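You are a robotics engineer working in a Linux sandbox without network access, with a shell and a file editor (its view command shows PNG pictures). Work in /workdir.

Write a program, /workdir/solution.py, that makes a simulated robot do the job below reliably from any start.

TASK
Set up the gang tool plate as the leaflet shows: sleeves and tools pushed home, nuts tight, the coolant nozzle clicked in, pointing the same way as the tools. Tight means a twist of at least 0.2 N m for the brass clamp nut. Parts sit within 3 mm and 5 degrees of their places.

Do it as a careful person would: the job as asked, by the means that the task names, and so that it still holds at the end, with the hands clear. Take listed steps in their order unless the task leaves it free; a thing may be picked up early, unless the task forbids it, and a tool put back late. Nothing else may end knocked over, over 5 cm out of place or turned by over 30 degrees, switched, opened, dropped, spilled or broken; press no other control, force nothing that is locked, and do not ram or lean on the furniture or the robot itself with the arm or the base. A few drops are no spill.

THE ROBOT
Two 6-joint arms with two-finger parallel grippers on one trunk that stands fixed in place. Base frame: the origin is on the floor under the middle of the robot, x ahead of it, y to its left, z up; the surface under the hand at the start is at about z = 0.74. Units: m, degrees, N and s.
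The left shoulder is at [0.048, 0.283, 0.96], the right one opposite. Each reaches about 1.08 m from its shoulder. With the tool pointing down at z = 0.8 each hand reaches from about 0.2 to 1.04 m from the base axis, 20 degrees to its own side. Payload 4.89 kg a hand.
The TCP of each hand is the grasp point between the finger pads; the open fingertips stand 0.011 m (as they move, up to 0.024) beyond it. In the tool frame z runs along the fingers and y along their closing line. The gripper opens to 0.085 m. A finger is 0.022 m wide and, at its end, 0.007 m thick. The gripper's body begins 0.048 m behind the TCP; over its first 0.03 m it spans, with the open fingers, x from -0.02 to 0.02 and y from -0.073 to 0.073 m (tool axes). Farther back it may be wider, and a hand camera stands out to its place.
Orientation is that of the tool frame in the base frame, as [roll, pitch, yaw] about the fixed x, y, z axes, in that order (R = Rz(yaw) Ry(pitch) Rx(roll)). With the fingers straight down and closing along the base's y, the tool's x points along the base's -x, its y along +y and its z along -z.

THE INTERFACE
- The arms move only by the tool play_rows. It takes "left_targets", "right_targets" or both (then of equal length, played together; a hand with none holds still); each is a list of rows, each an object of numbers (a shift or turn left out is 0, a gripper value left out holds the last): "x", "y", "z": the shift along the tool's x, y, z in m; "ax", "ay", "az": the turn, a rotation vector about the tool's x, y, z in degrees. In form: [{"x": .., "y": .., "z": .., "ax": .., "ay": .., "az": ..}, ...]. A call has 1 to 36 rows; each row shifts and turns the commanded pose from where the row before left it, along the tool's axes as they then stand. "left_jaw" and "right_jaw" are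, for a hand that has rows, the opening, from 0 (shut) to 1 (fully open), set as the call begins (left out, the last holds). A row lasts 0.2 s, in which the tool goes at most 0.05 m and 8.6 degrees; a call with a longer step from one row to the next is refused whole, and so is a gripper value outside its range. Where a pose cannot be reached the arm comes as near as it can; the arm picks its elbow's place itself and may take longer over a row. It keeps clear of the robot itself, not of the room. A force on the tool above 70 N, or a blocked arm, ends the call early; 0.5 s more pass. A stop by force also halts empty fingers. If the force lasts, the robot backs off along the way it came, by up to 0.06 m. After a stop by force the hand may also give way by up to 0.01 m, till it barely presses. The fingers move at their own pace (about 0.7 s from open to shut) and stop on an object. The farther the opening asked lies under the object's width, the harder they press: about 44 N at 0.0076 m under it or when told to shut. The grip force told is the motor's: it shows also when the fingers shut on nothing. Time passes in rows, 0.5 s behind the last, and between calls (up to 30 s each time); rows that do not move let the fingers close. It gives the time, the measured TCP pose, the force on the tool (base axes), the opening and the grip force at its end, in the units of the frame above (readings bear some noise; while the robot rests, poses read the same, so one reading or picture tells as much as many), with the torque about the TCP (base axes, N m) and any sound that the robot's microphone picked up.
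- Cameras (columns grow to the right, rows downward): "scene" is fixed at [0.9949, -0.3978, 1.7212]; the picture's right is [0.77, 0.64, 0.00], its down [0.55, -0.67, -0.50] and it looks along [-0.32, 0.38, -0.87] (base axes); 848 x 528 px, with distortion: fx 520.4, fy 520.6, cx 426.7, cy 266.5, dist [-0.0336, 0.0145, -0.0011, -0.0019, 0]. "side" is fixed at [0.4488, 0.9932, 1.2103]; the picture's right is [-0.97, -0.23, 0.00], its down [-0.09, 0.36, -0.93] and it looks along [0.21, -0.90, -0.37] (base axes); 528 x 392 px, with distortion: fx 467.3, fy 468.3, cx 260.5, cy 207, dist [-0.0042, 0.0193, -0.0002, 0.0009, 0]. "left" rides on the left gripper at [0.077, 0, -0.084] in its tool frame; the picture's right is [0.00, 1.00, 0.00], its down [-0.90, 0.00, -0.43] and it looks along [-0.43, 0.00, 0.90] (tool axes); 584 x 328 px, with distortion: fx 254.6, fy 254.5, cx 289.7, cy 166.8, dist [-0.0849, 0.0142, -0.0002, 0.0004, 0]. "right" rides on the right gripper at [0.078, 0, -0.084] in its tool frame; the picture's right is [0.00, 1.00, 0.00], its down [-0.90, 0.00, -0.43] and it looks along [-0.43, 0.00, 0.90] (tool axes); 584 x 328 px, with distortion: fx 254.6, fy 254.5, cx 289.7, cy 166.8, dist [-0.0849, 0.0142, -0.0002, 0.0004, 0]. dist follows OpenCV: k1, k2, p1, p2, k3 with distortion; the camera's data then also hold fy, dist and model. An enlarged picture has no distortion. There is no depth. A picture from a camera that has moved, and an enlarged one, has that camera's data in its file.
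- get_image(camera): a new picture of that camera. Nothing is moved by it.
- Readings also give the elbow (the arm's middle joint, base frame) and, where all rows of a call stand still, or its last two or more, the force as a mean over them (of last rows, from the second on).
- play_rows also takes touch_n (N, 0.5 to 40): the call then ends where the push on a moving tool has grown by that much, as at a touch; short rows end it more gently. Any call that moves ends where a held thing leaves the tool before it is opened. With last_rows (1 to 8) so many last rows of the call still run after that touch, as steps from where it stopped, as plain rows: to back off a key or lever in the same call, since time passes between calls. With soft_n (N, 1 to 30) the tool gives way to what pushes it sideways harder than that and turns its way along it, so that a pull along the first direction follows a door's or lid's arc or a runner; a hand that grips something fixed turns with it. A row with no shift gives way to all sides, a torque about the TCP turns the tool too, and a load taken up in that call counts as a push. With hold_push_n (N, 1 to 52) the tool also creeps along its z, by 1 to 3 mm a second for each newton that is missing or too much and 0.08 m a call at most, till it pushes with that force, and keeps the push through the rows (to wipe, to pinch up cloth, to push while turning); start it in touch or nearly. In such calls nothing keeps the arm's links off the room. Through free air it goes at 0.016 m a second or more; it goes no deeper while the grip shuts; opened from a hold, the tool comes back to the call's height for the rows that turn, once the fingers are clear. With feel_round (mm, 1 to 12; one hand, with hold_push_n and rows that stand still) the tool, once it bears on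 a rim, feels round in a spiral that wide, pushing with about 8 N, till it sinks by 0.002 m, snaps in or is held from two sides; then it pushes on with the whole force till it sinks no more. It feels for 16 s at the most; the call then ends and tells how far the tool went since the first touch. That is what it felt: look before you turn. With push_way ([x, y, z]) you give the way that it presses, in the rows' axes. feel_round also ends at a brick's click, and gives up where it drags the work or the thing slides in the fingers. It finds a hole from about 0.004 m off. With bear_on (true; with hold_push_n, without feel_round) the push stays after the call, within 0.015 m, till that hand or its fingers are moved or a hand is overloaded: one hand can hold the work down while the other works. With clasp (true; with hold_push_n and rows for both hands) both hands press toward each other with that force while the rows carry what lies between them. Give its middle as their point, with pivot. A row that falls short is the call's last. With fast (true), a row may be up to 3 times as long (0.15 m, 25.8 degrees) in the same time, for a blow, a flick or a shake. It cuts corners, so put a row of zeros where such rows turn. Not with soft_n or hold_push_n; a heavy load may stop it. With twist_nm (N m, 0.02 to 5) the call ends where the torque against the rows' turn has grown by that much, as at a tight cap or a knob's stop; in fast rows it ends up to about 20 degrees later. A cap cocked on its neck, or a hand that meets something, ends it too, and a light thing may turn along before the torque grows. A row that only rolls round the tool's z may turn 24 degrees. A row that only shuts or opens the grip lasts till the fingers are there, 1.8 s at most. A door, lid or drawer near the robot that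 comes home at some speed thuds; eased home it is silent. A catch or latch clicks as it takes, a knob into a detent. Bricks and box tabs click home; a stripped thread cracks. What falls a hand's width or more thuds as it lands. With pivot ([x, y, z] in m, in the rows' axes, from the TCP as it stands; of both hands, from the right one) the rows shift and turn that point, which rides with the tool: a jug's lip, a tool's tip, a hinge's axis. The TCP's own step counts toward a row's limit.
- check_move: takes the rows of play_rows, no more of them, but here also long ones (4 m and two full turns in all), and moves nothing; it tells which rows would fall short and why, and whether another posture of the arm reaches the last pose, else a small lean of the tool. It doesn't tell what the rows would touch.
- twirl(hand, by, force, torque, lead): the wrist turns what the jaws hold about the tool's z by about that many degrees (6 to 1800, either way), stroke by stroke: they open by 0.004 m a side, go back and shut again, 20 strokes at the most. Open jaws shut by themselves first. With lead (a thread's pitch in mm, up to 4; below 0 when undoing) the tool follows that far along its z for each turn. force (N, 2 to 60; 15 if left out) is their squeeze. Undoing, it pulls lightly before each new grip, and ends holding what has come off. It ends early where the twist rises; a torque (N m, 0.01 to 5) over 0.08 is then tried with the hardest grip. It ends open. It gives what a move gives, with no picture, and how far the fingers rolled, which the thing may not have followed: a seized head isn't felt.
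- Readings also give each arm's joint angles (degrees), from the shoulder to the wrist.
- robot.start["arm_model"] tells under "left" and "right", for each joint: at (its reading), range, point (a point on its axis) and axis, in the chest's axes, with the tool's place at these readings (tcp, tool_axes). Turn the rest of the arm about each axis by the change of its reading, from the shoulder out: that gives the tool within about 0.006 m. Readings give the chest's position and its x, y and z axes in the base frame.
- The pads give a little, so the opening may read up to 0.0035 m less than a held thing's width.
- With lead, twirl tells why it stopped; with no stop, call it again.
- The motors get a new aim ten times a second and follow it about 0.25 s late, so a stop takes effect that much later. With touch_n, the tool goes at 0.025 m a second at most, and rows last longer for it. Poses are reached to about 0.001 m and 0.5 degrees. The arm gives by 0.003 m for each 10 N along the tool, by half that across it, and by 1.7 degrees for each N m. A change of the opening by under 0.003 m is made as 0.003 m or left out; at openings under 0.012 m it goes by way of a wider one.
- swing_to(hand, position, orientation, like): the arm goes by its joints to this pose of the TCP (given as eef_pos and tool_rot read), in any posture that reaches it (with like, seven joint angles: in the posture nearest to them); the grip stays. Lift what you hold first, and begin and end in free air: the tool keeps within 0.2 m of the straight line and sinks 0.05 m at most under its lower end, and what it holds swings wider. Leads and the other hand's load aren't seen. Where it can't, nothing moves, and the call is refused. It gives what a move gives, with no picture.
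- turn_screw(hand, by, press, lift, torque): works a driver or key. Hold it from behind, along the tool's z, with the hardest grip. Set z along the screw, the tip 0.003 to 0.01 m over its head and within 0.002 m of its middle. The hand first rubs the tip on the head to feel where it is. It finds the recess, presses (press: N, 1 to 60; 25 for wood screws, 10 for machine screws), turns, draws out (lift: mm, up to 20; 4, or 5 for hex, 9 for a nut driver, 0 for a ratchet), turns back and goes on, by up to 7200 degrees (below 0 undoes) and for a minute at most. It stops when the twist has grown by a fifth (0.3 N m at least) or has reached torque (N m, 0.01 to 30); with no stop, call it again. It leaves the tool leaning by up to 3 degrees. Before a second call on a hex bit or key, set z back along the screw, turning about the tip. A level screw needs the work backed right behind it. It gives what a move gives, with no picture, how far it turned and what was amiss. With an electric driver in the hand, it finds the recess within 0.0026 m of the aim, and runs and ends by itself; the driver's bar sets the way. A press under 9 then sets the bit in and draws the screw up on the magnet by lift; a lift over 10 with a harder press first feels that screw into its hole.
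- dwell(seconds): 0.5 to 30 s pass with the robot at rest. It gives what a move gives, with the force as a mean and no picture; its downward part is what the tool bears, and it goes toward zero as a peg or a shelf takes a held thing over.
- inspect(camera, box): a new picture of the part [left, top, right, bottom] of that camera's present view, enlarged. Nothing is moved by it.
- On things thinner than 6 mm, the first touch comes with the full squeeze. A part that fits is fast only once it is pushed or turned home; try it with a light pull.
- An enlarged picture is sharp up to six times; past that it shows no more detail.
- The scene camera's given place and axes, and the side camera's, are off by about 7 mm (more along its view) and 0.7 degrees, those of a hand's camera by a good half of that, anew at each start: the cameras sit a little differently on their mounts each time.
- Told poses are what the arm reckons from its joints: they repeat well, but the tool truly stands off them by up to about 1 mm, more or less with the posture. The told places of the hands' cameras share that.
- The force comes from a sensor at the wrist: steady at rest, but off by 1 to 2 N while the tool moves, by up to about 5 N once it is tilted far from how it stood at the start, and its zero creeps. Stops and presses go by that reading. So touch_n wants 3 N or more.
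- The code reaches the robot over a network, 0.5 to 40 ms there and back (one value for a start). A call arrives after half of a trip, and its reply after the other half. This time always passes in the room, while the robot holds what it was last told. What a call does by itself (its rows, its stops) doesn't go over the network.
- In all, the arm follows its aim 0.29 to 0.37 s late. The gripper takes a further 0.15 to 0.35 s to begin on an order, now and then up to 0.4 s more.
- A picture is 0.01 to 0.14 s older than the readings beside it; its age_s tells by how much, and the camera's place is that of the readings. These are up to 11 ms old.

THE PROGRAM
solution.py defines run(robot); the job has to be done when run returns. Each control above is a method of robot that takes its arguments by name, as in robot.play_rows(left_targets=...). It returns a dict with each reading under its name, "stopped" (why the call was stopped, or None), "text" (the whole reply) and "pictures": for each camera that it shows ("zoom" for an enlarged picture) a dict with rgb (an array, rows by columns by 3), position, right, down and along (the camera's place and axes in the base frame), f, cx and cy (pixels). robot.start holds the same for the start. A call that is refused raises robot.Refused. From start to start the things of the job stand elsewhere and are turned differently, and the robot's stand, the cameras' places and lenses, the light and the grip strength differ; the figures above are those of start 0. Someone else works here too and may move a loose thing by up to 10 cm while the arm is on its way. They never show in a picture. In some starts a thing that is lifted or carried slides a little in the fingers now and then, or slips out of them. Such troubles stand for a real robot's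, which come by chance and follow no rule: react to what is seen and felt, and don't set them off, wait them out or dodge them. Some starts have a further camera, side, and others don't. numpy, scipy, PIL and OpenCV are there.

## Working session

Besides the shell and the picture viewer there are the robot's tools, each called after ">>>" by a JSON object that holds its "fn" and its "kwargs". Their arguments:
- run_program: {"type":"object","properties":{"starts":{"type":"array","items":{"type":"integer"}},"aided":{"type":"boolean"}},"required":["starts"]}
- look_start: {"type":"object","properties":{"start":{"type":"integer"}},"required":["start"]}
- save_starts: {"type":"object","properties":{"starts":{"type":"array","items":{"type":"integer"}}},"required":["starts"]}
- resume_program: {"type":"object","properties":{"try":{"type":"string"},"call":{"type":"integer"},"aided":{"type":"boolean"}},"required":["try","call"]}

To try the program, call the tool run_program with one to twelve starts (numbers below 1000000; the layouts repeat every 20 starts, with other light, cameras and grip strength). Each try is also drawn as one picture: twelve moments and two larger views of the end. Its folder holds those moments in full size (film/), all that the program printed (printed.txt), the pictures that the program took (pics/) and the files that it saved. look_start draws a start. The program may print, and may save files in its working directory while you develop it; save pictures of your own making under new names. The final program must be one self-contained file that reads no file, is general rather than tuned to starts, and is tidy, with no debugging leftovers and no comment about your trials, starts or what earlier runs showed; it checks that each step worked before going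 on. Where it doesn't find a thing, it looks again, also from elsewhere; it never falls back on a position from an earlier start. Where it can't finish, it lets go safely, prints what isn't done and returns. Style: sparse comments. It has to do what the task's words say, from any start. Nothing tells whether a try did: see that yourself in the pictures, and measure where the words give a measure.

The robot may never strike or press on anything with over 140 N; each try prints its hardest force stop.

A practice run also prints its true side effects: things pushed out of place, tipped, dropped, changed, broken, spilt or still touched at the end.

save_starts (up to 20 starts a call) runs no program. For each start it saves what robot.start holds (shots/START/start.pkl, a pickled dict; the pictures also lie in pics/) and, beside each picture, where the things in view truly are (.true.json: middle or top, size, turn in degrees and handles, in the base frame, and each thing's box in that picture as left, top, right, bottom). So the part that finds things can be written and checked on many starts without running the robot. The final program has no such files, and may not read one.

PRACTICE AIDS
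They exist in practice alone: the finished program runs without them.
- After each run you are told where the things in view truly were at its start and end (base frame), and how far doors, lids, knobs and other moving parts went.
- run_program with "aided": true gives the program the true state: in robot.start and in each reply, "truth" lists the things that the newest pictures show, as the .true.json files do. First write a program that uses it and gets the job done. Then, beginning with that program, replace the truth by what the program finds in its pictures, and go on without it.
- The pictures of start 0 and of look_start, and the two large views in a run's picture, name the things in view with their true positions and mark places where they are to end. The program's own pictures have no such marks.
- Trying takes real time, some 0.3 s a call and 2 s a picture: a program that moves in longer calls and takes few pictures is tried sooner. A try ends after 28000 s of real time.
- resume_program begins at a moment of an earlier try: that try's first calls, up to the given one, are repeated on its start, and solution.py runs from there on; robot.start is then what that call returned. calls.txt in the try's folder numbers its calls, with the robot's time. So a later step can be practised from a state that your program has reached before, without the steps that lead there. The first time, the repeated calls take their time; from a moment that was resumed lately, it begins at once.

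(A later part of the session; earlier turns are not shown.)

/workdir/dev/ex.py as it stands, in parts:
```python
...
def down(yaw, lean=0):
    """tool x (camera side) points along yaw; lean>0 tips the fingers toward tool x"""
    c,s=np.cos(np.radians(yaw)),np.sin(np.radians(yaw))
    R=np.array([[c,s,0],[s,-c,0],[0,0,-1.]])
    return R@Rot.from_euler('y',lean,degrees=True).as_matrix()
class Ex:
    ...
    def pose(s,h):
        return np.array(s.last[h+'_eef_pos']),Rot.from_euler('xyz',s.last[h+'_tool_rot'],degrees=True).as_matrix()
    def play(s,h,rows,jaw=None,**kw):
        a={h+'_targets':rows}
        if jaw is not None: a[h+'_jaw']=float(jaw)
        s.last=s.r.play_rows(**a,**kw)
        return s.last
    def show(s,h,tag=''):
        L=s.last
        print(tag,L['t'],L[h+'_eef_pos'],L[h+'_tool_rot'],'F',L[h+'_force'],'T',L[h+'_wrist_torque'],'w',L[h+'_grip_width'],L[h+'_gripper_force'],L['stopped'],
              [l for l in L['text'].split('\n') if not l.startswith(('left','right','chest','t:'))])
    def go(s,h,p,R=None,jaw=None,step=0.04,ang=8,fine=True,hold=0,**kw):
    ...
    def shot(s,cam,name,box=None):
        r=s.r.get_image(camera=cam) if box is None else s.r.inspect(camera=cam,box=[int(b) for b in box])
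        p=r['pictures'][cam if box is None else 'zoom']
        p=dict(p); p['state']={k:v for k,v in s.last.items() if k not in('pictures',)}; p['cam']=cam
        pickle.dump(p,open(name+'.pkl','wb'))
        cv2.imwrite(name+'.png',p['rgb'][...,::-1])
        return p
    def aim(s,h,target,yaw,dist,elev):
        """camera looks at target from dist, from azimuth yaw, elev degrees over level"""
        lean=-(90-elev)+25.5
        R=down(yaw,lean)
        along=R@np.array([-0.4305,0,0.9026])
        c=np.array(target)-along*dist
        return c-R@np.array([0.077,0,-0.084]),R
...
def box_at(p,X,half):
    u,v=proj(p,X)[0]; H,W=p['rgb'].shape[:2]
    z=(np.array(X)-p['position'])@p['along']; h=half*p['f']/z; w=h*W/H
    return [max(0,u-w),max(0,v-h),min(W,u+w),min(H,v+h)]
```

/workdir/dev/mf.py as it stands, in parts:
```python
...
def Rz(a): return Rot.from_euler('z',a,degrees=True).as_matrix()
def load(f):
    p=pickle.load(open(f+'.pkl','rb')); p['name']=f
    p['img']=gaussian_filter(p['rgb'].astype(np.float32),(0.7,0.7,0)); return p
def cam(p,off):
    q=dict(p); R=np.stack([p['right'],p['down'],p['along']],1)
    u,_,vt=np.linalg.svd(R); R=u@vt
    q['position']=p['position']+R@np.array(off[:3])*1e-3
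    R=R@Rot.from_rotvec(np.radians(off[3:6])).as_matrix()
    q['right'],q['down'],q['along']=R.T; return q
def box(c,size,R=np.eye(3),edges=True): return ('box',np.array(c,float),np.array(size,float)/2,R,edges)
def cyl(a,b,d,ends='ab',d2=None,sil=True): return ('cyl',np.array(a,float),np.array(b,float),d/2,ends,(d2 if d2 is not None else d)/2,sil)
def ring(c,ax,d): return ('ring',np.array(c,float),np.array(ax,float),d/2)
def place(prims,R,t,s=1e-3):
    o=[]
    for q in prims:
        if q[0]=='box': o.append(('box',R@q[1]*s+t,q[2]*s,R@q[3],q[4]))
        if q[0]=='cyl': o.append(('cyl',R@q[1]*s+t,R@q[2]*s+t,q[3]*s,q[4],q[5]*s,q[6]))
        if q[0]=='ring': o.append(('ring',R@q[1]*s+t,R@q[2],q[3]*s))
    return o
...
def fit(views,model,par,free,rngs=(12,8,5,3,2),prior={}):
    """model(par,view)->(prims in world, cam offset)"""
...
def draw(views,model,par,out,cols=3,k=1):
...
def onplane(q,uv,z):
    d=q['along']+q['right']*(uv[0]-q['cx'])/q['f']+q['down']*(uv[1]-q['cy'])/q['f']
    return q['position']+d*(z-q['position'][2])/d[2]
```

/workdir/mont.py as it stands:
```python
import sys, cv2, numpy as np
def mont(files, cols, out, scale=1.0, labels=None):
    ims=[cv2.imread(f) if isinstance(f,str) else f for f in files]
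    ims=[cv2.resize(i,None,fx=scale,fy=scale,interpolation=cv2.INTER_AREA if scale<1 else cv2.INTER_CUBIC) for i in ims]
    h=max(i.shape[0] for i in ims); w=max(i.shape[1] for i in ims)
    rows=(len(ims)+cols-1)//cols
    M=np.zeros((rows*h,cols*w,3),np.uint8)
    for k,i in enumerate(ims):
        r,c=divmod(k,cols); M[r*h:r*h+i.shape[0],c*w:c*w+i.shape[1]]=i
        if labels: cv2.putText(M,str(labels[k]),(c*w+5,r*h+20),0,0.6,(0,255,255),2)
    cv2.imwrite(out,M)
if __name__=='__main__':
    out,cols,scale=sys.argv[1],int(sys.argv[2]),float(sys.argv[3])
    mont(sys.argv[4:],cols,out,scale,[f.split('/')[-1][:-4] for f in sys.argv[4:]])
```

View /workdir/v/a.png

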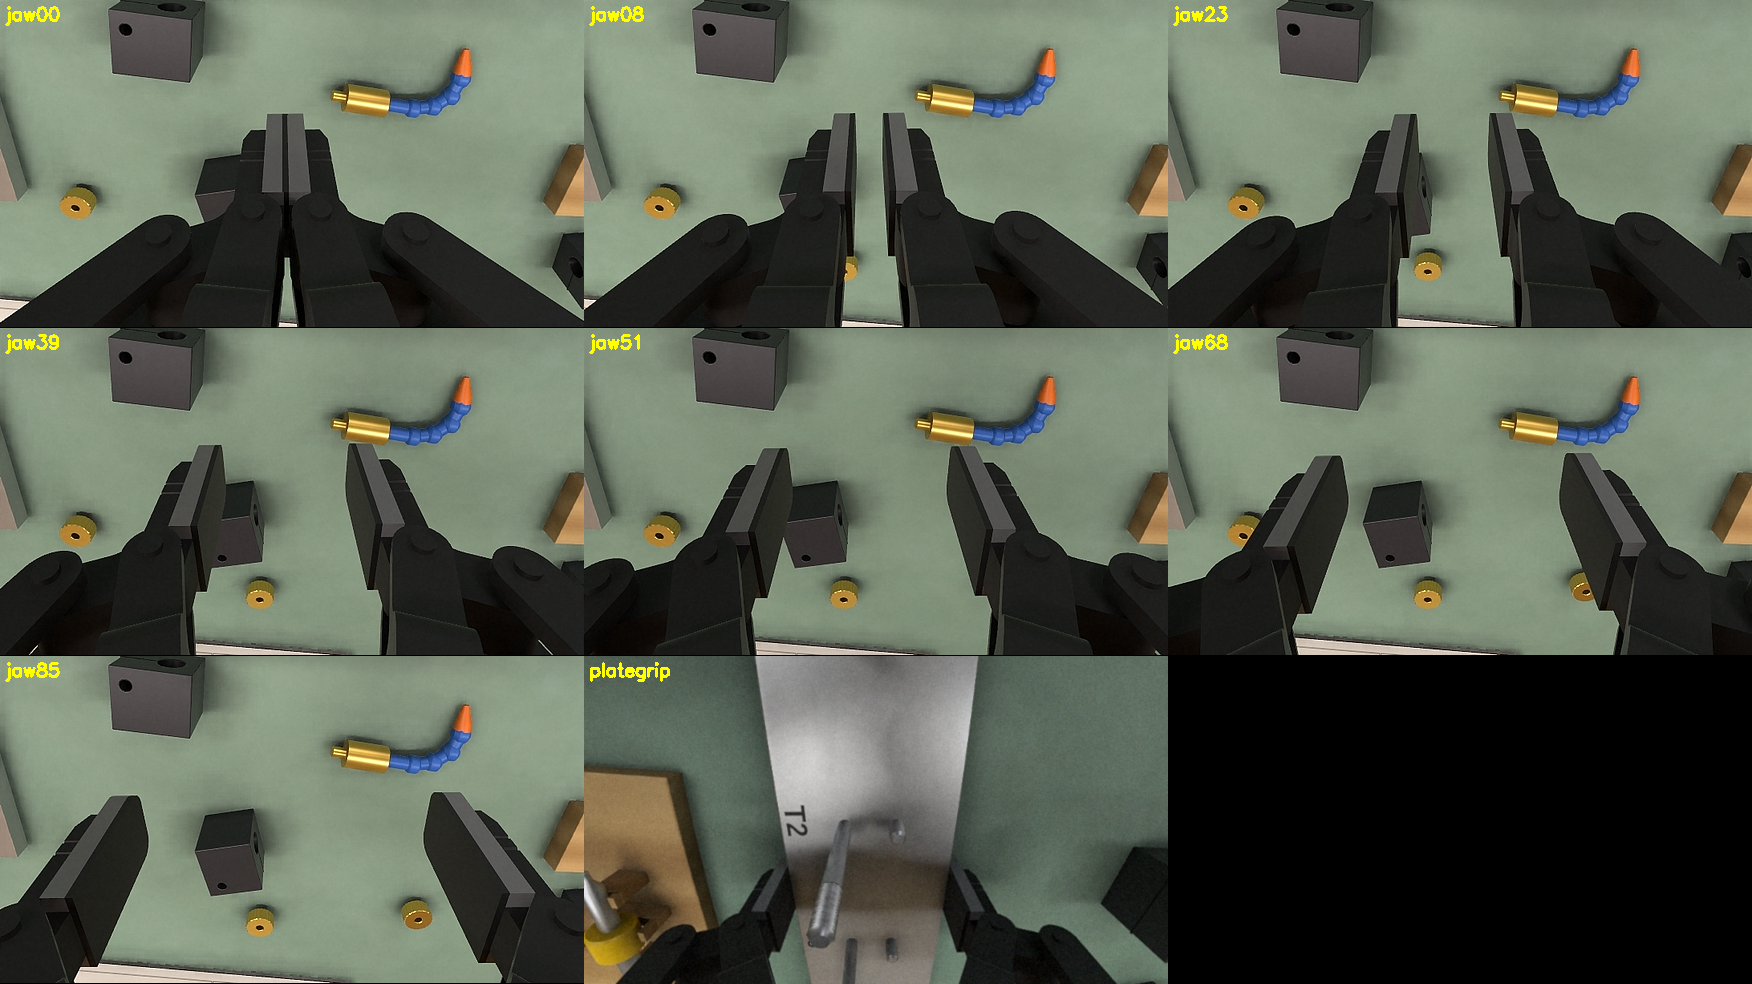

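```bash
cd /workdir; cat > solution.py <<'E'
import sys,time; sys.path.insert(0,'/workdir/dev')
from ex import *
def run(robot):
    e=Ex(robot); h='left'
    P,R=e.pose(h); R=down(180)
    def to(p,R1,n=1,hold=0,**kw):
        nonlocal P,R
        d=np.array(p)-P; rv=Rot.from_matrix(R.T@R1).as_rotvec(); rows=[]
        for k in range(n):
            Rk=R@Rot.from_rotvec(rv*k/n).as_matrix()
            rows.append(dict(zip(['x','y','z','ax','ay','az'],map(float,[*(Rk.T@d/n),*np.degrees(rv/n)]))))
        e.play(h,rows+[{}]*hold,**kw); P=np.array(p,float); R=R1
        q,Q=e.pose(h)
        return np.r_[(q-P)*1e3,np.degrees(Rot.from_matrix(Q@R.T).as_rotvec())]
    np.set_printoptions(precision=2,suppress=True,linewidth=150)
    rng=np.random.default_rng(0)
    for c,R1 in [([0.6,0.0,0.9],down(150))]:
        print('big',to(c,R1,8))
        for name,mag,n,hold,kw in [('2mm',.002,1,0,{}),('5mm',.005,1,0,{}),('20mm',.02,1,0,{}),('20mm/4',.02,4,0,{}),('20mm/hold',.02,1,3,{}),('10mm/touch',.01,2,0,{'touch_n':8})]:
            E=[]; t0=time.time()
            for i in range(8):
                d=rng.normal(size=3); d*=mag/np.linalg.norm(d)
                E.append(to(P+d,R1,n,hold,**kw))
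            print(name,(time.time()-t0)/8); print(np.array(E))
        c=P.copy()
        for i in range(4):
            to(c+[0,0,0.005],R1); print('repeat',to(c,R1))
        for i in range(4):
            to(c+[0,0,0.005],R1); print('vary',to(c+[0.0001*i,0,0],R1))
        for i in range(12):
            print('line',to(c-[0,0,0.002*i],R1))
E
```

```text
(no output)
```

>>> {"fn": "run_program", "kwargs": {"starts": [14]}}

```text
start 14: the program ran to its end; ended at 80 s after 77 calls; force stops 0; side effects: none; picture: runs/005_start14/film.png
truly, at the start (base frame, m): gang tool plate middle [0.589, -0.136, 0.775], turned -4.0 degrees; split tool holder middle [0.828, 0.372, 0.76], turned 4.0 degrees; bronze reducing sleeve middle [0.72, -0.277, 0.77], turned -100.0 degrees; red bar stop middle [0.574, -0.366, 0.77], turned -100.0 degrees; split tool holder middle [0.606, 0.024, 0.76], turned -99.0 degrees; bronze reducing sleeve middle [0.71, -0.333, 0.77], turned -100.0 degrees; yellow center drill middle [0.594, -0.256, 0.77], turned -100.0 degrees; split tool holder middle [0.448, 0.096, 0.76], turned -32.0 degrees; bronze reducing sleeve middle [0.701, -0.388, 0.77], turned -100.0 degrees; blue twist drill middle [0.555, -0.42, 0.77], turned -100.0 degrees; split tool holder middle [0.737, 0.059, 0.76], turned 9.0 degrees; bronze reducing sleeve middle [0.691, -0.443, 0.77], turned -100.0 degrees; green countersink middle [0.584, -0.311, 0.77], turned -100.0 degrees; brass clamp nut middle [0.753, -0.069, 0.748], turned 14.0 degrees; brass clamp nut middle [0.825, 0.217, 0.748], turned 36.0 degrees; brass clamp nut middle [0.832, 0.076, 0.748], turned 53.0 degrees
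truly, at the end (base frame, m): gang tool plate middle [0.589, -0.136, 0.775], turned -4.0 degrees; split tool holder middle [0.828, 0.372, 0.76], turned 4.0 degrees; bronze reducing sleeve middle [0.72, -0.277, 0.77], turned -100.0 degrees; red bar stop middle [0.574, -0.366, 0.77], turned -100.0 degrees; split tool holder middle [0.606, 0.024, 0.76], turned -99.0 degrees; bronze reducing sleeve middle [0.71, -0.333, 0.77], turned -100.0 degrees; yellow center drill middle [0.594, -0.256, 0.77], turned -100.0 degrees; split tool holder middle [0.448, 0.096, 0.76], turned -32.0 degrees; bronze reducing sleeve middle [0.701, -0.388, 0.77], turned -100.0 degrees; blue twist drill middle [0.555, -0.42, 0.77], turned -100.0 degrees; split tool holder middle [0.737, 0.059, 0.76], turned 9.0 degrees; bronze reducing sleeve middle [0.691, -0.443, 0.77], turned -100.0 degrees; green countersink middle [0.584, -0.311, 0.77], turned -100.0 degrees; brass clamp nut middle [0.753, -0.069, 0.748], turned 14.0 degrees; brass clamp nut middle [0.825, 0.217, 0.748], turned 36.0 degrees; brass clamp nut middle [0.832, 0.076, 0.748], turned 53.0 degrees
0.33  0.21 -0.39  0.01  0.22 -0.2 ]
 [-0.23  0.51 -0.43  0.01  0.22 -0.2 ]
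 [-0.09  0.04 -0.73  0.01  0.22 -0.2 ]
 [-0.42  0.07 -0.54  0.01  0.22 -0.2 ]
 [-0.24  0.32 -0.01  0.01  0.22 -0.2 ]
 [ 0.1   0.04 -0.94  0.01  0.22 -0.2 ]
 [-0.16  0.08 -0.92  0.01  0.22 -0.2 ]]
20mm 0.6860689222812653
[[-0.01  0.44 -0.79 -0.07  0.27 -0.2 ]
 [-0.24  0.4  -0.84  0.01  0.22 -0.2 ]
 [ 0.48  0.22 -0.91  0.01  0.22 -0.2 ]
 [-0.05 -0.15 -0.63  0.06  0.31 -0.1 ]
 [ 0.12  0.48 -1.08  0.01  0.22 -0.2 ]
 [ 0.11 -0.06 -0.61  0.01  0.22 -0.2 ]
 [-0.18  0.29 -0.28 -0.07  0.27 -0.2 ]
 [ 0.02  0.24 -0.81  0.01  0.22 -0.2 ]]
20mm/4 1.2577724158763885
[[-0.13  0.24 -0.5   0.01  0.22 -0.2 ]
 [-0.42  0.51 -0.4   0.01  0.22 -0.2 ]
 [ 0.39  0.2   0.13  0.01  0.22 -0.2 ]
 [ 0.41  0.53  0.1   0.01  0.22 -0.2 ]
 [ 0.01  0.04 -0.16  0.01  0.22 -0.2 ]
 [-0.65  0.62 -0.02  0.06  0.31 -0.2 ]
 [-0.39  0.43  0.1   0.01  0.22 -0.2 ]
 [ 0.21  1.06 -0.27  0.01  0.22 -0.2 ]]
20mm/hold 1.1414735615253448
[[ 0.22  0.72 -0.25  0.01  0.22 -0.2 ]
 [ 0.3   0.59 -0.22  0.01  0.22 -0.2 ]
 [ 0.25  0.51 -0.25  0.01  0.22 -0.2 ]
 [ 0.34  0.47 -0.15  0.01  0.22 -0.2 ]
 [ 0.24  0.69 -0.21  0.01  0.22 -0.2 ]
 [-0.19  0.64  0.18  0.01  0.22 -0.2 ]
 [-0.01  0.89  0.07  0.01  0.22 -0.2 ]
 [ 0.18  1.12  0.11  0.01  0.22 -0.2 ]]
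10mm/touch 0.8143135905265808
[[ 0.17  0.42 -0.54  0.01  0.22 -0.2 ]
 [ 0.04  0.75 -0.21  0.01  0.22 -0.2 ]
 [-0.1   0.79 -0.15  0.01  0.22 -0.2 ]
 [ 0.01  0.69 -0.05  0.01  0.22 -0.2 ]
 [ 0.29  0.44 -0.15  0.01  0.22 -0.2 ]
 [ 0.41  0.73 -0.45  0.01  0.22 -0.2 ]
 [ 0.02  0.66 -0.51  0.01  0.22 -0.2 ]
 [-0.31  0.51 -0.63  0.01  0.22 -0.2 ]]
repeat [-0.21  0.51 -0.63  0.01  0.22 -0.2 ]
repeat [-0.31  0.41 -0.43  0.01  0.22 -0.2 ]
repeat [-0.31  0.51 -0.53  0.01  0.22 -0.2 ]
repeat [-0.11  0.71 -0.63  0.01  0.22 -0.2 ]
vary [-0.11  0.51 -0.43  0.01  0.22 -0.2 ]
vary [-0.21  0.51 -0.53  0.01  0.22 -0.2 ]
vary [-0.41  0.41 -0.33  0.01  0.22 -0.2 ]
vary [-0.51  0.21 -0.53  0.01  0.22 -0.2 ]
line [-0.21  0.21 -0.43  0.01  0.22 -0.2 ]
line [-0.21  0.41 -0.43  0.01  0.22 -0.2 ]
line [-0.11  0.41 -0.33  0.01  0.22 -0.2 ]
line [-0.21  0.61 -0.23  0.01  0.22 -0.2 ]
line [-0.31  0.31 -0.73  0.01  0.22 -0.2 ]
line [-0.11  0.51 -0.63  0.01  0.22 -0.2 ]
line [-0.31  0.41 -0.53  0.01  0.22 -0.2 ]
line [-0.21  0.41 -0.53  0.01  0.22 -0.2 ]
line [-0.31  0.21 -0.43  0.01  0.22 -0.2 ]
line [-0.21  0.41 -0.53  0.01  0.22 -0.2 ]
line [-0.31  0.31 -0.33  0.01  0.22 -0.2 ]
line [-0.21  0.41 -0.73  0.01  0.22 -0.2 ]
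```

```bash
cd /workdir; cat $(ls -d runs/* | tail -1)/printed.txt
```

```text
big [ 0.2  -0.2  -0.8   0.06  0.31 -0.2 ]
2mm 0.7252312004566193
[[ 0.02  0.5  -0.72  0.01  0.22 -0.2 ]
 [-0.2  -0.17 -0.63  0.01  0.22 -0.2 ]
 [ 0.42 -0.14 -0.93  0.01  0.22 -0.2 ]
 [ 0.61 -0.16 -0.89  0.01  0.22 -0.2 ]
 [-0.63  0.2  -0.04  0.01  0.22 -0.2 ]
 [ 0.29  0.43 -0.39  0.01  0.22 -0.2 ]
 [-0.14  0.18  0.04  0.01  0.22 -0.2 ]
 [-0.1   0.04 -0.41  0.01  0.22 -0.2 ]]
5mm 0.7224985063076019
[[-0.44  0.14 -0.55  0.01  0.22 -0.2 ]
 [ 0.33  0.21 -0.39  0.01  0.22 -0.2 ]
 [-0.23  0.51 -0.43  0.01  0.22 -0.2 ]
 [-0.09  0.04 -0.73  0.01  0.22 -0.2 ]
 [-0.42  0.07 -0.54  0.01  0.22 -0.2 ]
 [-0.24  0.32 -0.01  0.01  0.22 -0.2 ]
 [ 0.1   0.04 -0.94  0.01  0.22 -0.2 ]
 [-0.16  0.08 -0.92  0.01  0.22 -0.2 ]]
20mm 0.6860689222812653
[[-0.01  0.44 -0.79 -0.07  0.27 -0.2 ]
 [-0.24  0.4  -0.84  0.01  0.22 -0.2 ]
 [ 0.48  0.22 -0.91  0.01  0.22 -0.2 ]
 [-0.05 -0.15 -0.63  0.06  0.31 -0.1 ]
 [ 0.12  0.48 -1.08  0.01  0.22 -0.2 ]
 [ 0.11 -0.06 -0.61  0.01  0.22 -0.2 ]
 [-0.18  0.29 -0.28 -0.07  0.27 -0.2 ]
 [ 0.02  0.24 -0.81  0.01  0.22 -0.2 ]]
20mm/4 1.2577724158763885
[[-0.13  0.24 -0.5   0.01  0.22 -0.2 ]
 [-0.42  0.51 -0.4   0.01  0.22 -0.2 ]
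 [ 0.39  0.2   0.13  0.01  0.22 -0.2 ]
 [ 0.41  0.53  0.1   0.01  0.22 -0.2 ]
 [ 0.01  0.04 -0.16  0.01  0.22 -0.2 ]
 [-0.65  0.62 -0.02  0.06  0.31 -0.2 ]
 [-0.39  0.43  0.1   0.01  0.22 -0.2 ]
 [ 0.21  1.06 -0.27  0.01  0.22 -0.2 ]]
20mm/hold 1.1414735615253448
[[ 0.22  0.72 -0.25  0.01  0.22 -0.2 ]
 [ 0.3   0.59 -0.22  0.01  0.22 -0.2 ]
 [ 0.25  0.51 -0.25  0.01  0.22 -0.2 ]
 [ 0.34  0.47 -0.15  0.01  0.22 -0.2 ]
 [ 0.24  0.69 -0.21  0.01  0.22 -0.2 ]
 [-0.19  0.64  0.18  0.01  0.22 -0.2 ]
 [-0.01  0.89  0.07  0.01  0.22 -0.2 ]
 [ 0.18  1.12  0.11  0.01  0.22 -0.2 ]]
10mm/touch 0.8143135905265808
[[ 0.17  0.42 -0.54  0.01  0.22 -0.2 ]
 [ 0.04  0.75 -0.21  0.01  0.22 -0.2 ]
 [-0.1   0.79 -0.15  0.01  0.22 -0.2 ]
 [ 0.01  0.69 -0.05  0.01  0.22 -0.2 ]
 [ 0.29  0.44 -0.15  0.01  0.22 -0.2 ]
 [ 0.41  0.73 -0.45  0.01  0.22 -0.2 ]
 [ 0.02  0.66 -0.51  0.01  0.22 -0.2 ]
 [-0.31  0.51 -0.63  0.01  0.22 -0.2 ]]
repeat [-0.21  0.51 -0.63  0.01  0.22 -0.2 ]
repeat [-0.31  0.41 -0.43  0.01  0.22 -0.2 ]
repeat [-0.31  0.51 -0.53  0.01  0.22 -0.2 ]
repeat [-0.11  0.71 -0.63  0.01  0.22 -0.2 ]
vary [-0.11  0.51 -0.43  0.01  0.22 -0.2 ]
vary [-0.21  0.51 -0.53  0.01  0.22 -0.2 ]
vary [-0.41  0.41 -0.33  0.01  0.22 -0.2 ]
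vary [-0.51  0.21 -0.53  0.01  0.22 -0.2 ]
line [-0.21  0.21 -0.43  0.01  0.22 -0.2 ]
line [-0.21  0.41 -0.43  0.01  0.22 -0.2 ]
line [-0.11  0.41 -0.33  0.01  0.22 -0.2 ]
line [-0.21  0.61 -0.23  0.01  0.22 -0.2 ]
line [-0.31  0.31 -0.73  0.01  0.22 -0.2 ]
line [-0.11  0.51 -0.63  0.01  0.22 -0.2 ]
line [-0.31  0.41 -0.53  0.01  0.22 -0.2 ]
line [-0.21  0.41 -0.53  0.01  0.22 -0.2 ]
line [-0.31  0.21 -0.43  0.01  0.22 -0.2 ]
line [-0.21  0.41 -0.53  0.01  0.22 -0.2 ]
line [-0.31  0.31 -0.33  0.01  0.22 -0.2 ]
line [-0.21  0.41 -0.73  0.01  0.22 -0.2 ]
```

```bash
cd /workdir; cat > solution.py <<'E'
import sys; sys.path.insert(0,'/workdir/dev')
from ex import *
def run(robot):
    e=Ex(robot)
    def view(h,name,T,yaw,dist,elev,half):
        p,R=e.aim(h,T,yaw,dist,elev)
        e.go(h,p,R,fine=False); e.show(h,name)
        w=e.shot(h,name+'_w')
        if half: e.shot(h,name+'_z',box_at(w,T,half))
        return w
    N=[0.645,0.19,0.75]
    view('left','noz_top',N,180,0.2,80,0.05)
    view('left','noz_a',N,180,0.2,45,0.045)
    view('left','noz_b',N,90,0.2,45,0.045)
    view('left','noz_c',N,270,0.2,45,0.045)
    view('left','nut_low',[0.825,0.217,0.748],150,0.2,20,0.025)
    view('left','block',[0.735,0.35,0.75],180,0.2,50,0.05)
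    view('left','easel_a',[0.95,-0.04,0.86],170,0.45,35,0)
    view('left','easel_b',[0.95,0.1,0.86],110,0.4,35,0)
    e.go('left',[0.5,0.2,1.0],down(180),fine=False)
    e.go('left',[0.5,0.1,0.95],down(180),fine=False)
    view('right','crad',[0.575,-0.365,0.765],170,0.17,25,0.03)
    view('right','crad2',[0.70,-0.39,0.765],170,0.17,30,0.03)
    e.go('right',[0.5,-0.3,1.0],down(180),fine=False)
    view('right','g_side',[0.5,0.1,1.03],270,0.4,10,0.13)
    e.go('left',[0.5,0.1,0.95],down(90),fine=False)
    for j in [1,0.55,0.3,0]:
        e.play('left',[{}],jaw=j)
        w=view('right','g_front%02d'%(j*85),[0.5,0.1,1.0],270,0.4,10,0.09)
E
```

```text
(no output)
```

>>> {"fn": "run_program", "kwargs": {"starts": [14]}}

```text
start 14: the program ran to its end; ended at 47 s after 51 calls; force stops 0; side effects: none; picture: runs/006_start14/film.png
truly, at the start (base frame, m): gang tool plate middle [0.589, -0.136, 0.775], turned -4.0 degrees; split tool holder middle [0.828, 0.372, 0.76], turned 4.0 degrees; bronze reducing sleeve middle [0.72, -0.277, 0.77], turned -100.0 degrees; red bar stop middle [0.574, -0.366, 0.77], turned -100.0 degrees; split tool holder middle [0.606, 0.024, 0.76], turned -99.0 degrees; bronze reducing sleeve middle [0.71, -0.333, 0.77], turned -100.0 degrees; yellow center drill middle [0.594, -0.256, 0.77], turned -100.0 degrees; split tool holder middle [0.448, 0.096, 0.76], turned -32.0 degrees; bronze reducing sleeve middle [0.701, -0.388, 0.77], turned -100.0 degrees; blue twist drill middle [0.555, -0.42, 0.77], turned -100.0 degrees; split tool holder middle [0.737, 0.059, 0.76], turned 9.0 degrees; bronze reducing sleeve middle [0.691, -0.443, 0.77], turned -100.0 degrees; green countersink middle [0.584, -0.311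, 0.77], turned -100.0 degrees; brass clamp nut middle [0.753, -0.069, 0.748], turned 14.0 degrees; brass clamp nut middle [0.825, 0.217, 0.748], turned 36.0 degrees; brass clamp nut middle [0.832, 0.076, 0.748], turned 53.0 degrees
truly, at the end (base frame, m): gang tool plate middle [0.589, -0.136, 0.775], turned -4.0 degrees; split tool holder middle [0.828, 0.372, 0.76], turned 4.0 degrees; bronze reducing sleeve middle [0.72, -0.277, 0.77], turned -100.0 degrees; red bar stop middle [0.574, -0.366, 0.77], turned -100.0 degrees; split tool holder middle [0.606, 0.024, 0.76], turned -99.0 degrees; bronze reducing sleeve middle [0.71, -0.333, 0.77], turned -100.0 degrees; yellow center drill middle [0.594, -0.256, 0.77], turned -100.0 degrees; split tool holder middle [0.448, 0.096, 0.76], turned -32.0 degrees; bronze reducing sleeve middle [0.701, -0.388, 0.77], turned -100.0 degrees; blue twist drill middle [0.555, -0.42, 0.77], turned -100.0 degrees; split tool holder middle [0.737, 0.059, 0.76], turned 9.0 degrees; bronze reducing sleeve middle [0.691, -0.443, 0.77], turned -100.0 degrees; green countersink middle [0.584, -0.311, 0.77], turned -100.0 degrees; brass clamp nut middle [0.753, -0.069, 0.748], turned 14.0 degrees; brass clamp nut middle [0.825, 0.217, 0.748], turned 36.0 degrees; brass clamp nut middle [0.832, 0.076, 0.748], turned 53.0 degrees
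noz_top 1.9 [0.6619, 0.1902, 0.8455] [-179.7, -15.6, 179.9] F [0.3, 0.2, 0.1] T [0.0, 0.04, 0.05] w 0.0851 0.1 None []
noz_a 3.7 [0.6045, 0.1903, 0.8379] [179.6, 19.6, 179.9] F [-1.7, 0.4, 0.1] T [-0.09, -0.22, -0.01] w 0.0851 0.0 None []
noz_b 6.8 [0.6449, 0.2309, 0.838] [179.8, 19.4, 89.8] F [0.8, 0.4, -0.1] T [-0.08, 0.1, -0.03] w 0.0851 0.0 None []
noz_c 10.1 [0.6447, 0.1866, 0.8383] [-179.9, 19.7, -3.9] F [1.2, 0.5, 0.8] T [-0.04, 0.14, 0.04] w 0.0851 0.0 None []
nut_low 14.9 [0.7611, 0.2547, 0.8107] [-179.8, 44.8, 149.9] F [-2.7, 0.9, -0.3] T [-0.19, -0.29, 0.04] w 0.0851 0.1 None []
block 16.8 [0.7016, 0.3492, 0.842] [179.7, 14.7, -179.9] F [-1.7, 0.3, -0.6] T [-0.06, -0.25, -0.01] w 0.0851 0.0 None []
easel_a 19.7 [0.6945, 0.005, 1.0824] [-180.0, 29.2, 170.0] F [-2.0, 0.8, -0.2] T [-0.15, -0.24, -0.03] w 0.0851 0.1 None []
easel_b 22.2 [0.875, 0.3068, 1.0552] [-179.9, 29.7, 110.0] F [-0.5, 0.8, -0.4] T [-0.18, -0.09, 0.02] w 0.0851 0.1 None []
crad 28.1 [0.5347, -0.358, 0.8209] [180.0, 39.5, 170.2] F [-3.4, -1.6, 2.9] T [0.21, -0.15, 0.2] w 0.0851 0.0 None []
crad2 29.6 [0.664, -0.3841, 0.8245] [179.9, 34.3, 169.7] F [-3.8, -0.5, 2.3] T [0.09, -0.3, 0.06] w 0.0851 0.0 None []
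g_side 35.0 [0.5006, -0.1811, 1.1139] [179.6, 54.7, -90.4] F [-0.4, -0.6, -1.4] T [0.2, 0.04, -0.04] w 0.0851 0.0 None []
g_front85 39.9 [0.5002, -0.1803, 1.0835] [180.0, 54.4, -89.6] F [0.7, -0.3, 0.1] T [0.0, 0.11, 0.09] w 0.0851 0.1 None []
g_front46 42.1 [0.5004, -0.181, 1.084] [-179.3, 54.6, -89.6] F [0.0, -0.8, -0.4] T [0.09, 0.07, 0.01] w 0.0851 0.0 None []
g_front25 44.4 [0.4996, -0.1812, 1.0826] [179.5, 54.7, -90.6] F [0.0, -0.8, -0.6] T [0.11, 0.08, 0.02] w 0.0851 0.0 None []
g_front00 46.8 [0.4999, -0.1813, 1.0837] [179.9, 54.3, -89.7] F [0.1, -1.4, -1.0] T [0.24, 0.06, 0.03] w 0.0851 0.1 None []
```

```bash
cd /workdir; P=$(ls -d runs/* | tail -1); python3 mont.py v/a.png 3 1 $P/{noz_top_z,noz_a_z,noz_b_z,noz_c_z,nut_low_z,block_z,easel_a_w,easel_b_w,crad_z,crad2_z,g_side_w,g_side_z,g_front85_z,g_front46_z,g_front25_z,g_front00_z}.png
```

```text
(no output)
```

View /workdir/v/a.png

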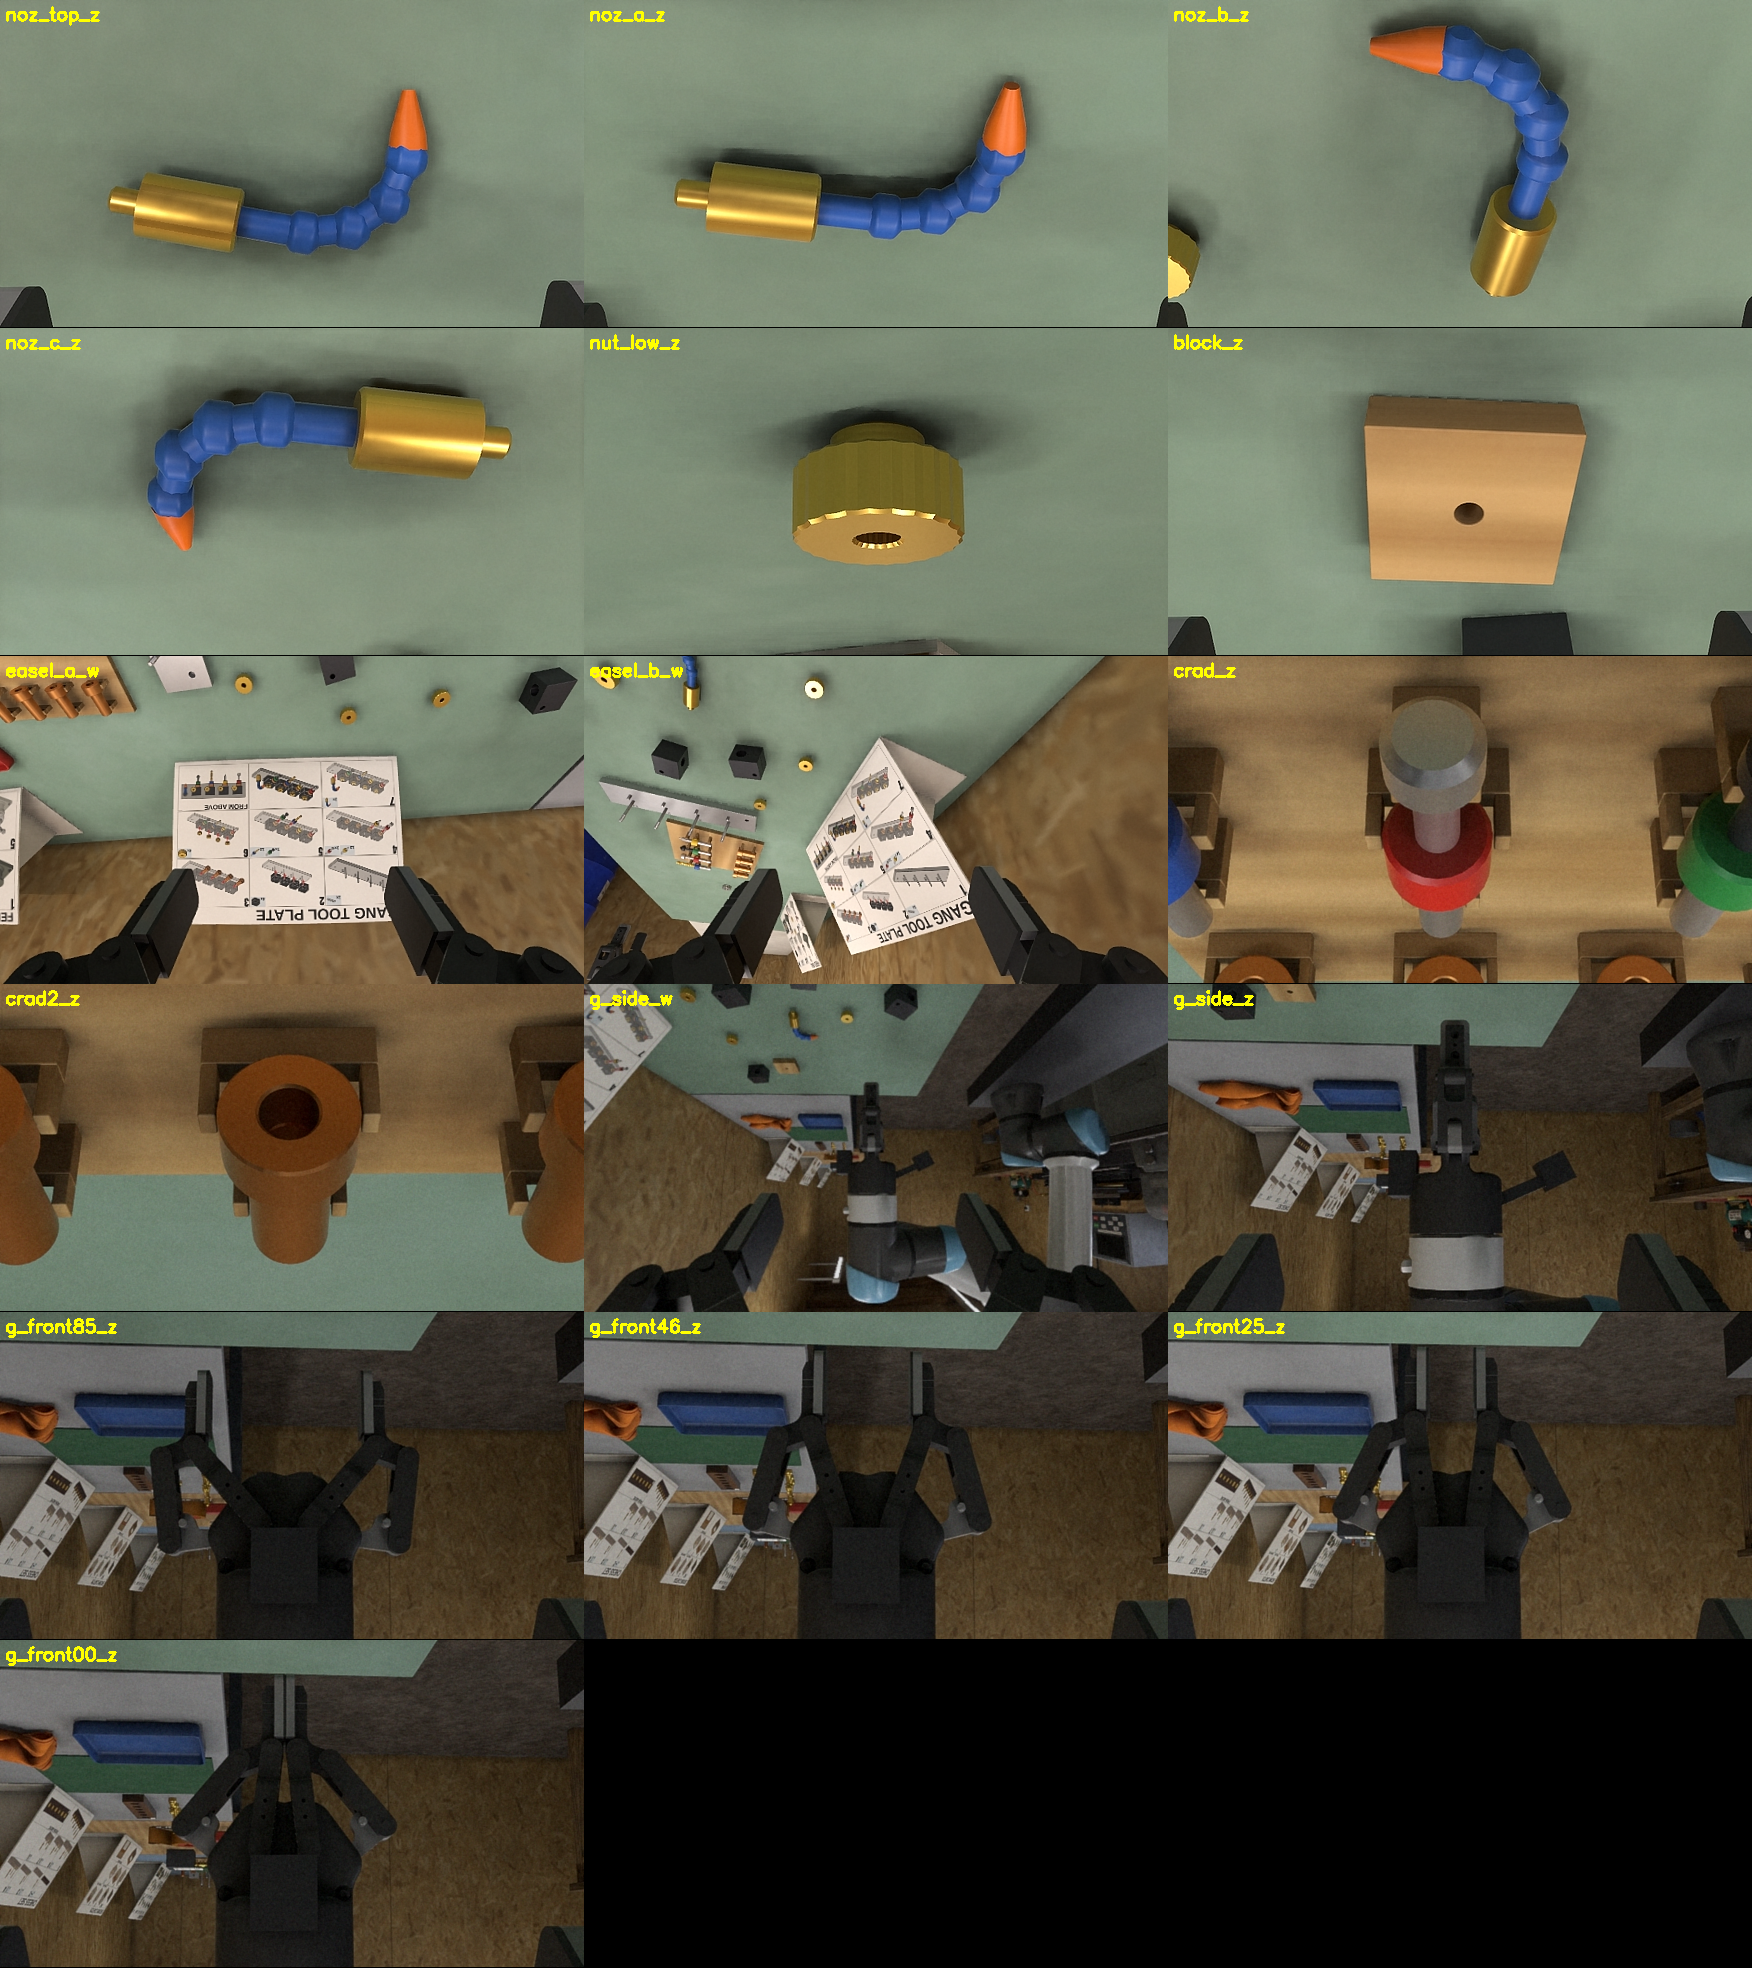

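```bash
cd /workdir; cat > dev/m3.py <<'E'
from mf import *
D='/workdir/runs/006_start14/'; D3='/workdir/runs/003_start14/'
cl=[0.66,0.82,5.51,0.13,-0.14,0.76]; cr=[2.42,0.64,-2.15,0.07,0.29,-0.09]
def tri(obs):
    A=np.zeros((3,3)); b=np.zeros(3)
    for q,uv in obs:
        d=onplane(q,uv,0.7)-q['position']; d/=np.linalg.norm(d); M=np.eye(3)-np.outer(d,d); A+=M; b+=M@q['position']
    return np.linalg.solve(A,b)*1e3
V=[load(D+n) for n in ['noz_top_z','noz_a_z','noz_b_z','noz_c_z']]; Q=[cam(v,cl) for v in V]
pts={'spig':[(110,199),(92,192),None,(511,115)],'tip':[(409,90),(426,86),(203,45),(185,220)],'b1':[(304,233),(302,216),(374,159),(274,92)],'b2':[(351,230),(349,212),(373,118),(214,100)],'b3':[(391,204),(395,191),(347,75),(177,130)],'b4':[(407,160),(420,158),(293,53),(171,167)],'top':[(239,219),(235,208),(358,211),(358,100)]}
X={k:tri([(q,uv) for q,uv in zip(Q,v) if uv]) for k,v in pts.items()}
a=X['top']-X['spig']; a/=np.linalg.norm(a); p=X['tip']-X['spig']; p-=a*(p@a); p/=np.linalg.norm(p)
for k,v in X.items(): print(k,v.round(1),((v-X['spig'])@np.stack([p,np.cross(a,p),a],1)).round(1))
R0=np.stack([p,np.cross(a,p),a],1); print(R0.round(3))
def noz(d):
    t0=np.array([d['t0x'],0,d['t0z']]); t1=np.array([d['t1x'],0,d['t1z']])
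    return [cyl([0,0,0],[0,0,-d['sl']],d['sd'],'b'),cyl([0,0,0],[0,0,d['bl']],d['bd']),cyl([0,0,d['bl']],[0,0,d['bl']+15],d['hd'],''),cyl(t0,t1,d['d0'],'b',d['d1'])]
def model(d,p): return place(noz(d),R0@Rot.from_rotvec(np.radians([d['rx'],d['ry'],d['rz']])).as_matrix(),np.array([d['x'],d['y'],d['z']])*1e-3),cl
o=X['spig']+a*8
par=dict(x=o[0],y=o[1],z=o[2],rx=0,ry=0,rz=0,sl=8,sd=8,bl=30,bd=22,hd=9,t0x=28,t0z=75,t1x=45,t1z=72,d0=11,d1=4)
par=fit(V,model,par,list(par),rngs=(12,8,5,3,2),prior={'t0x':(28,.1)})
V2=[load(D+'nut_low_z'),load(D3+'nut_a_z'),load(D3+'nut_top_z')]
draw(V,model,par,'/workdir/v/a.png',2)
def nut(d): return [cyl([0,0,d['f']],[0,0,16],d['D']),cyl([0,0,0],[0,0,d['f']],d['fd'],'a'),ring([0,0,16],[0,0,1],d['id'])]
def model(d,p): return place(nut(d),np.eye(3),np.array([d['x'],d['y'],d['z']])*1e-3),cl
par=dict(x=825,y=217,z=740,f=5,D=24.5,fd=15,id=7.5)
par=fit(V2,model,par,list(par),rngs=(15,10,6,4,3))
draw(V2,model,par,'/workdir/v/b.png',3)
V=[load(D+'crad2_z'),load(D3+'sl_top_z'),load(D3+'sl_a_z'),load(D3+'sl_b_z'),load(D+'crad_z'),load(D3+'tool_b_z'),load(D3+'tool_top_z')]
X=[1,0,0]
def model(d,p):
    R=Rz(-9.77); t=np.array([d['x'],d['y'],d['z']])*1e-3; o=[]
    for i in range(4):
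        s=[cyl([0,0,0],[-12,0,0],24),cyl([0,0,0],[34,0,0],16,'b'),ring([-12,0,0],X,10)]
        s+=[box([d['sx'],sg*d['sy'],d['sz']-4],[d['sl'],d['sw'],8]) for sg in(1,-1)]
        o+=place(s,R,t+R@np.array([0,(i-1.5)*56,0])*1e-3)
        s=[cyl([0,0,0],[-14,0,0],20),cyl([0,0,0],[31,0,0],10,'b')]
        s+=[box([d['cx'],sg*d['cy'],d['cz']-4],[d['sl'],d['sw'],8]) for sg in(1,-1)]
        o+=place(s,R,t+R@np.array([d['tx'],(i-1.5)*56,0])*1e-3)
    return o,cr
par=dict(x=695.5,y=-358.46,z=770.3,tx=-110,sx=-6,sy=13.5,sz=-4,sl=6,sw=3,cx=-7,cy=11.5,cz=-4)
par=fit(V,model,par,['x','y','z','tx'],rngs=(8,4))
par=fit(V,model,par,list(par),rngs=(8,5,3))
draw([V[0],V[3],V[4],V[5]],model,par,'/workdir/v/c.png',2,1.5)
E
cd dev; python3 m3.py; cd ..; python3 -c "
import cv2,numpy as np
ims=[cv2.imread(f'v/{k}.png') for k in 'abc']; w=max(i.shape[1] for i in ims)
cv2.imwrite('v/a.png',np.vstack([np.pad(i,((0,0),(0,w-i.shape[1]),(0,0))) for i in ims]))"
```

```text
spig [655.4 132.6 749.6] [0. 0. 0.]
tip [623.6 225.3 744.3] [48.9 -0.  85.1]
b1 [666.8 192.4 750.3] [-0.1 -0.5 60.9]
b2 [665.8 207.  750.2] [ 3.6 -0.3 75. ]
b3 [658.1 219.4 749.2] [13.5 -0.2 85.8]
b4 [645.3 224.8 747.7] [27.2  0.3 88.6]
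top [662.9 172.2 750.4] [-0.   0.  40.3]
[[-0.972 -0.143  0.185]
 [ 0.186  0.008  0.983]
 [-0.142  0.99   0.019]]
['noz_top_z 135 0.37', 'noz_a_z 163 0.24', 'noz_b_z 104 0.26', 'noz_c_z 146 0.23']
{'x': 656.95, 'y': 142.3, 'z': 749.55, 'rx': 1.35, 'ry': -0.47, 'rz': 2.18, 'sl': 8.9, 'sd': 7.91, 'bl': 30.43, 'bd': 20.04, 'hd': 9.67, 't0x': 28.0, 't0z': 71.69, 't1x': 45.47, 't1z': 70.69, 'd0': 10.2, 'd1': 2.33}
['nut_low_z 104 0.52', 'nut_a_z 89 1.07', 'nut_top_z 62 0.78']
{'x': 824.32, 'y': 217.46, 'z': 739.41, 'f': 5.98, 'D': 25.09, 'fd': 14.13, 'id': 6.61}
['crad2_z 546 1.71', 'sl_top_z 1053 0.64', 'sl_a_z 1178 1.04', 'sl_b_z 370 1.32', 'crad_z 1007 1.29', 'tool_b_z 704 1.11', 'tool_top_z 1140 0.58']
{'x': 695.26, 'y': -358.41, 'z': 770.61, 'tx': -110.39}
['crad2_z 556 0.76', 'sl_top_z 1112 0.73', 'sl_a_z 1199 0.65', 'sl_b_z 314 0.91', 'crad_z 988 0.70', 'tool_b_z 687 1.08', 'tool_top_z 1185 0.55']
{'x': 695.62, 'y': -358.48, 'z': 770.41, 'tx': -110.51, 'sx': -6.34, 'sy': 14.01, 'sz': -3.55, 'sl': 5.64, 'sw': 3.06, 'cx': -7.25, 'cy': 11.89, 'cz': -3.25}
```

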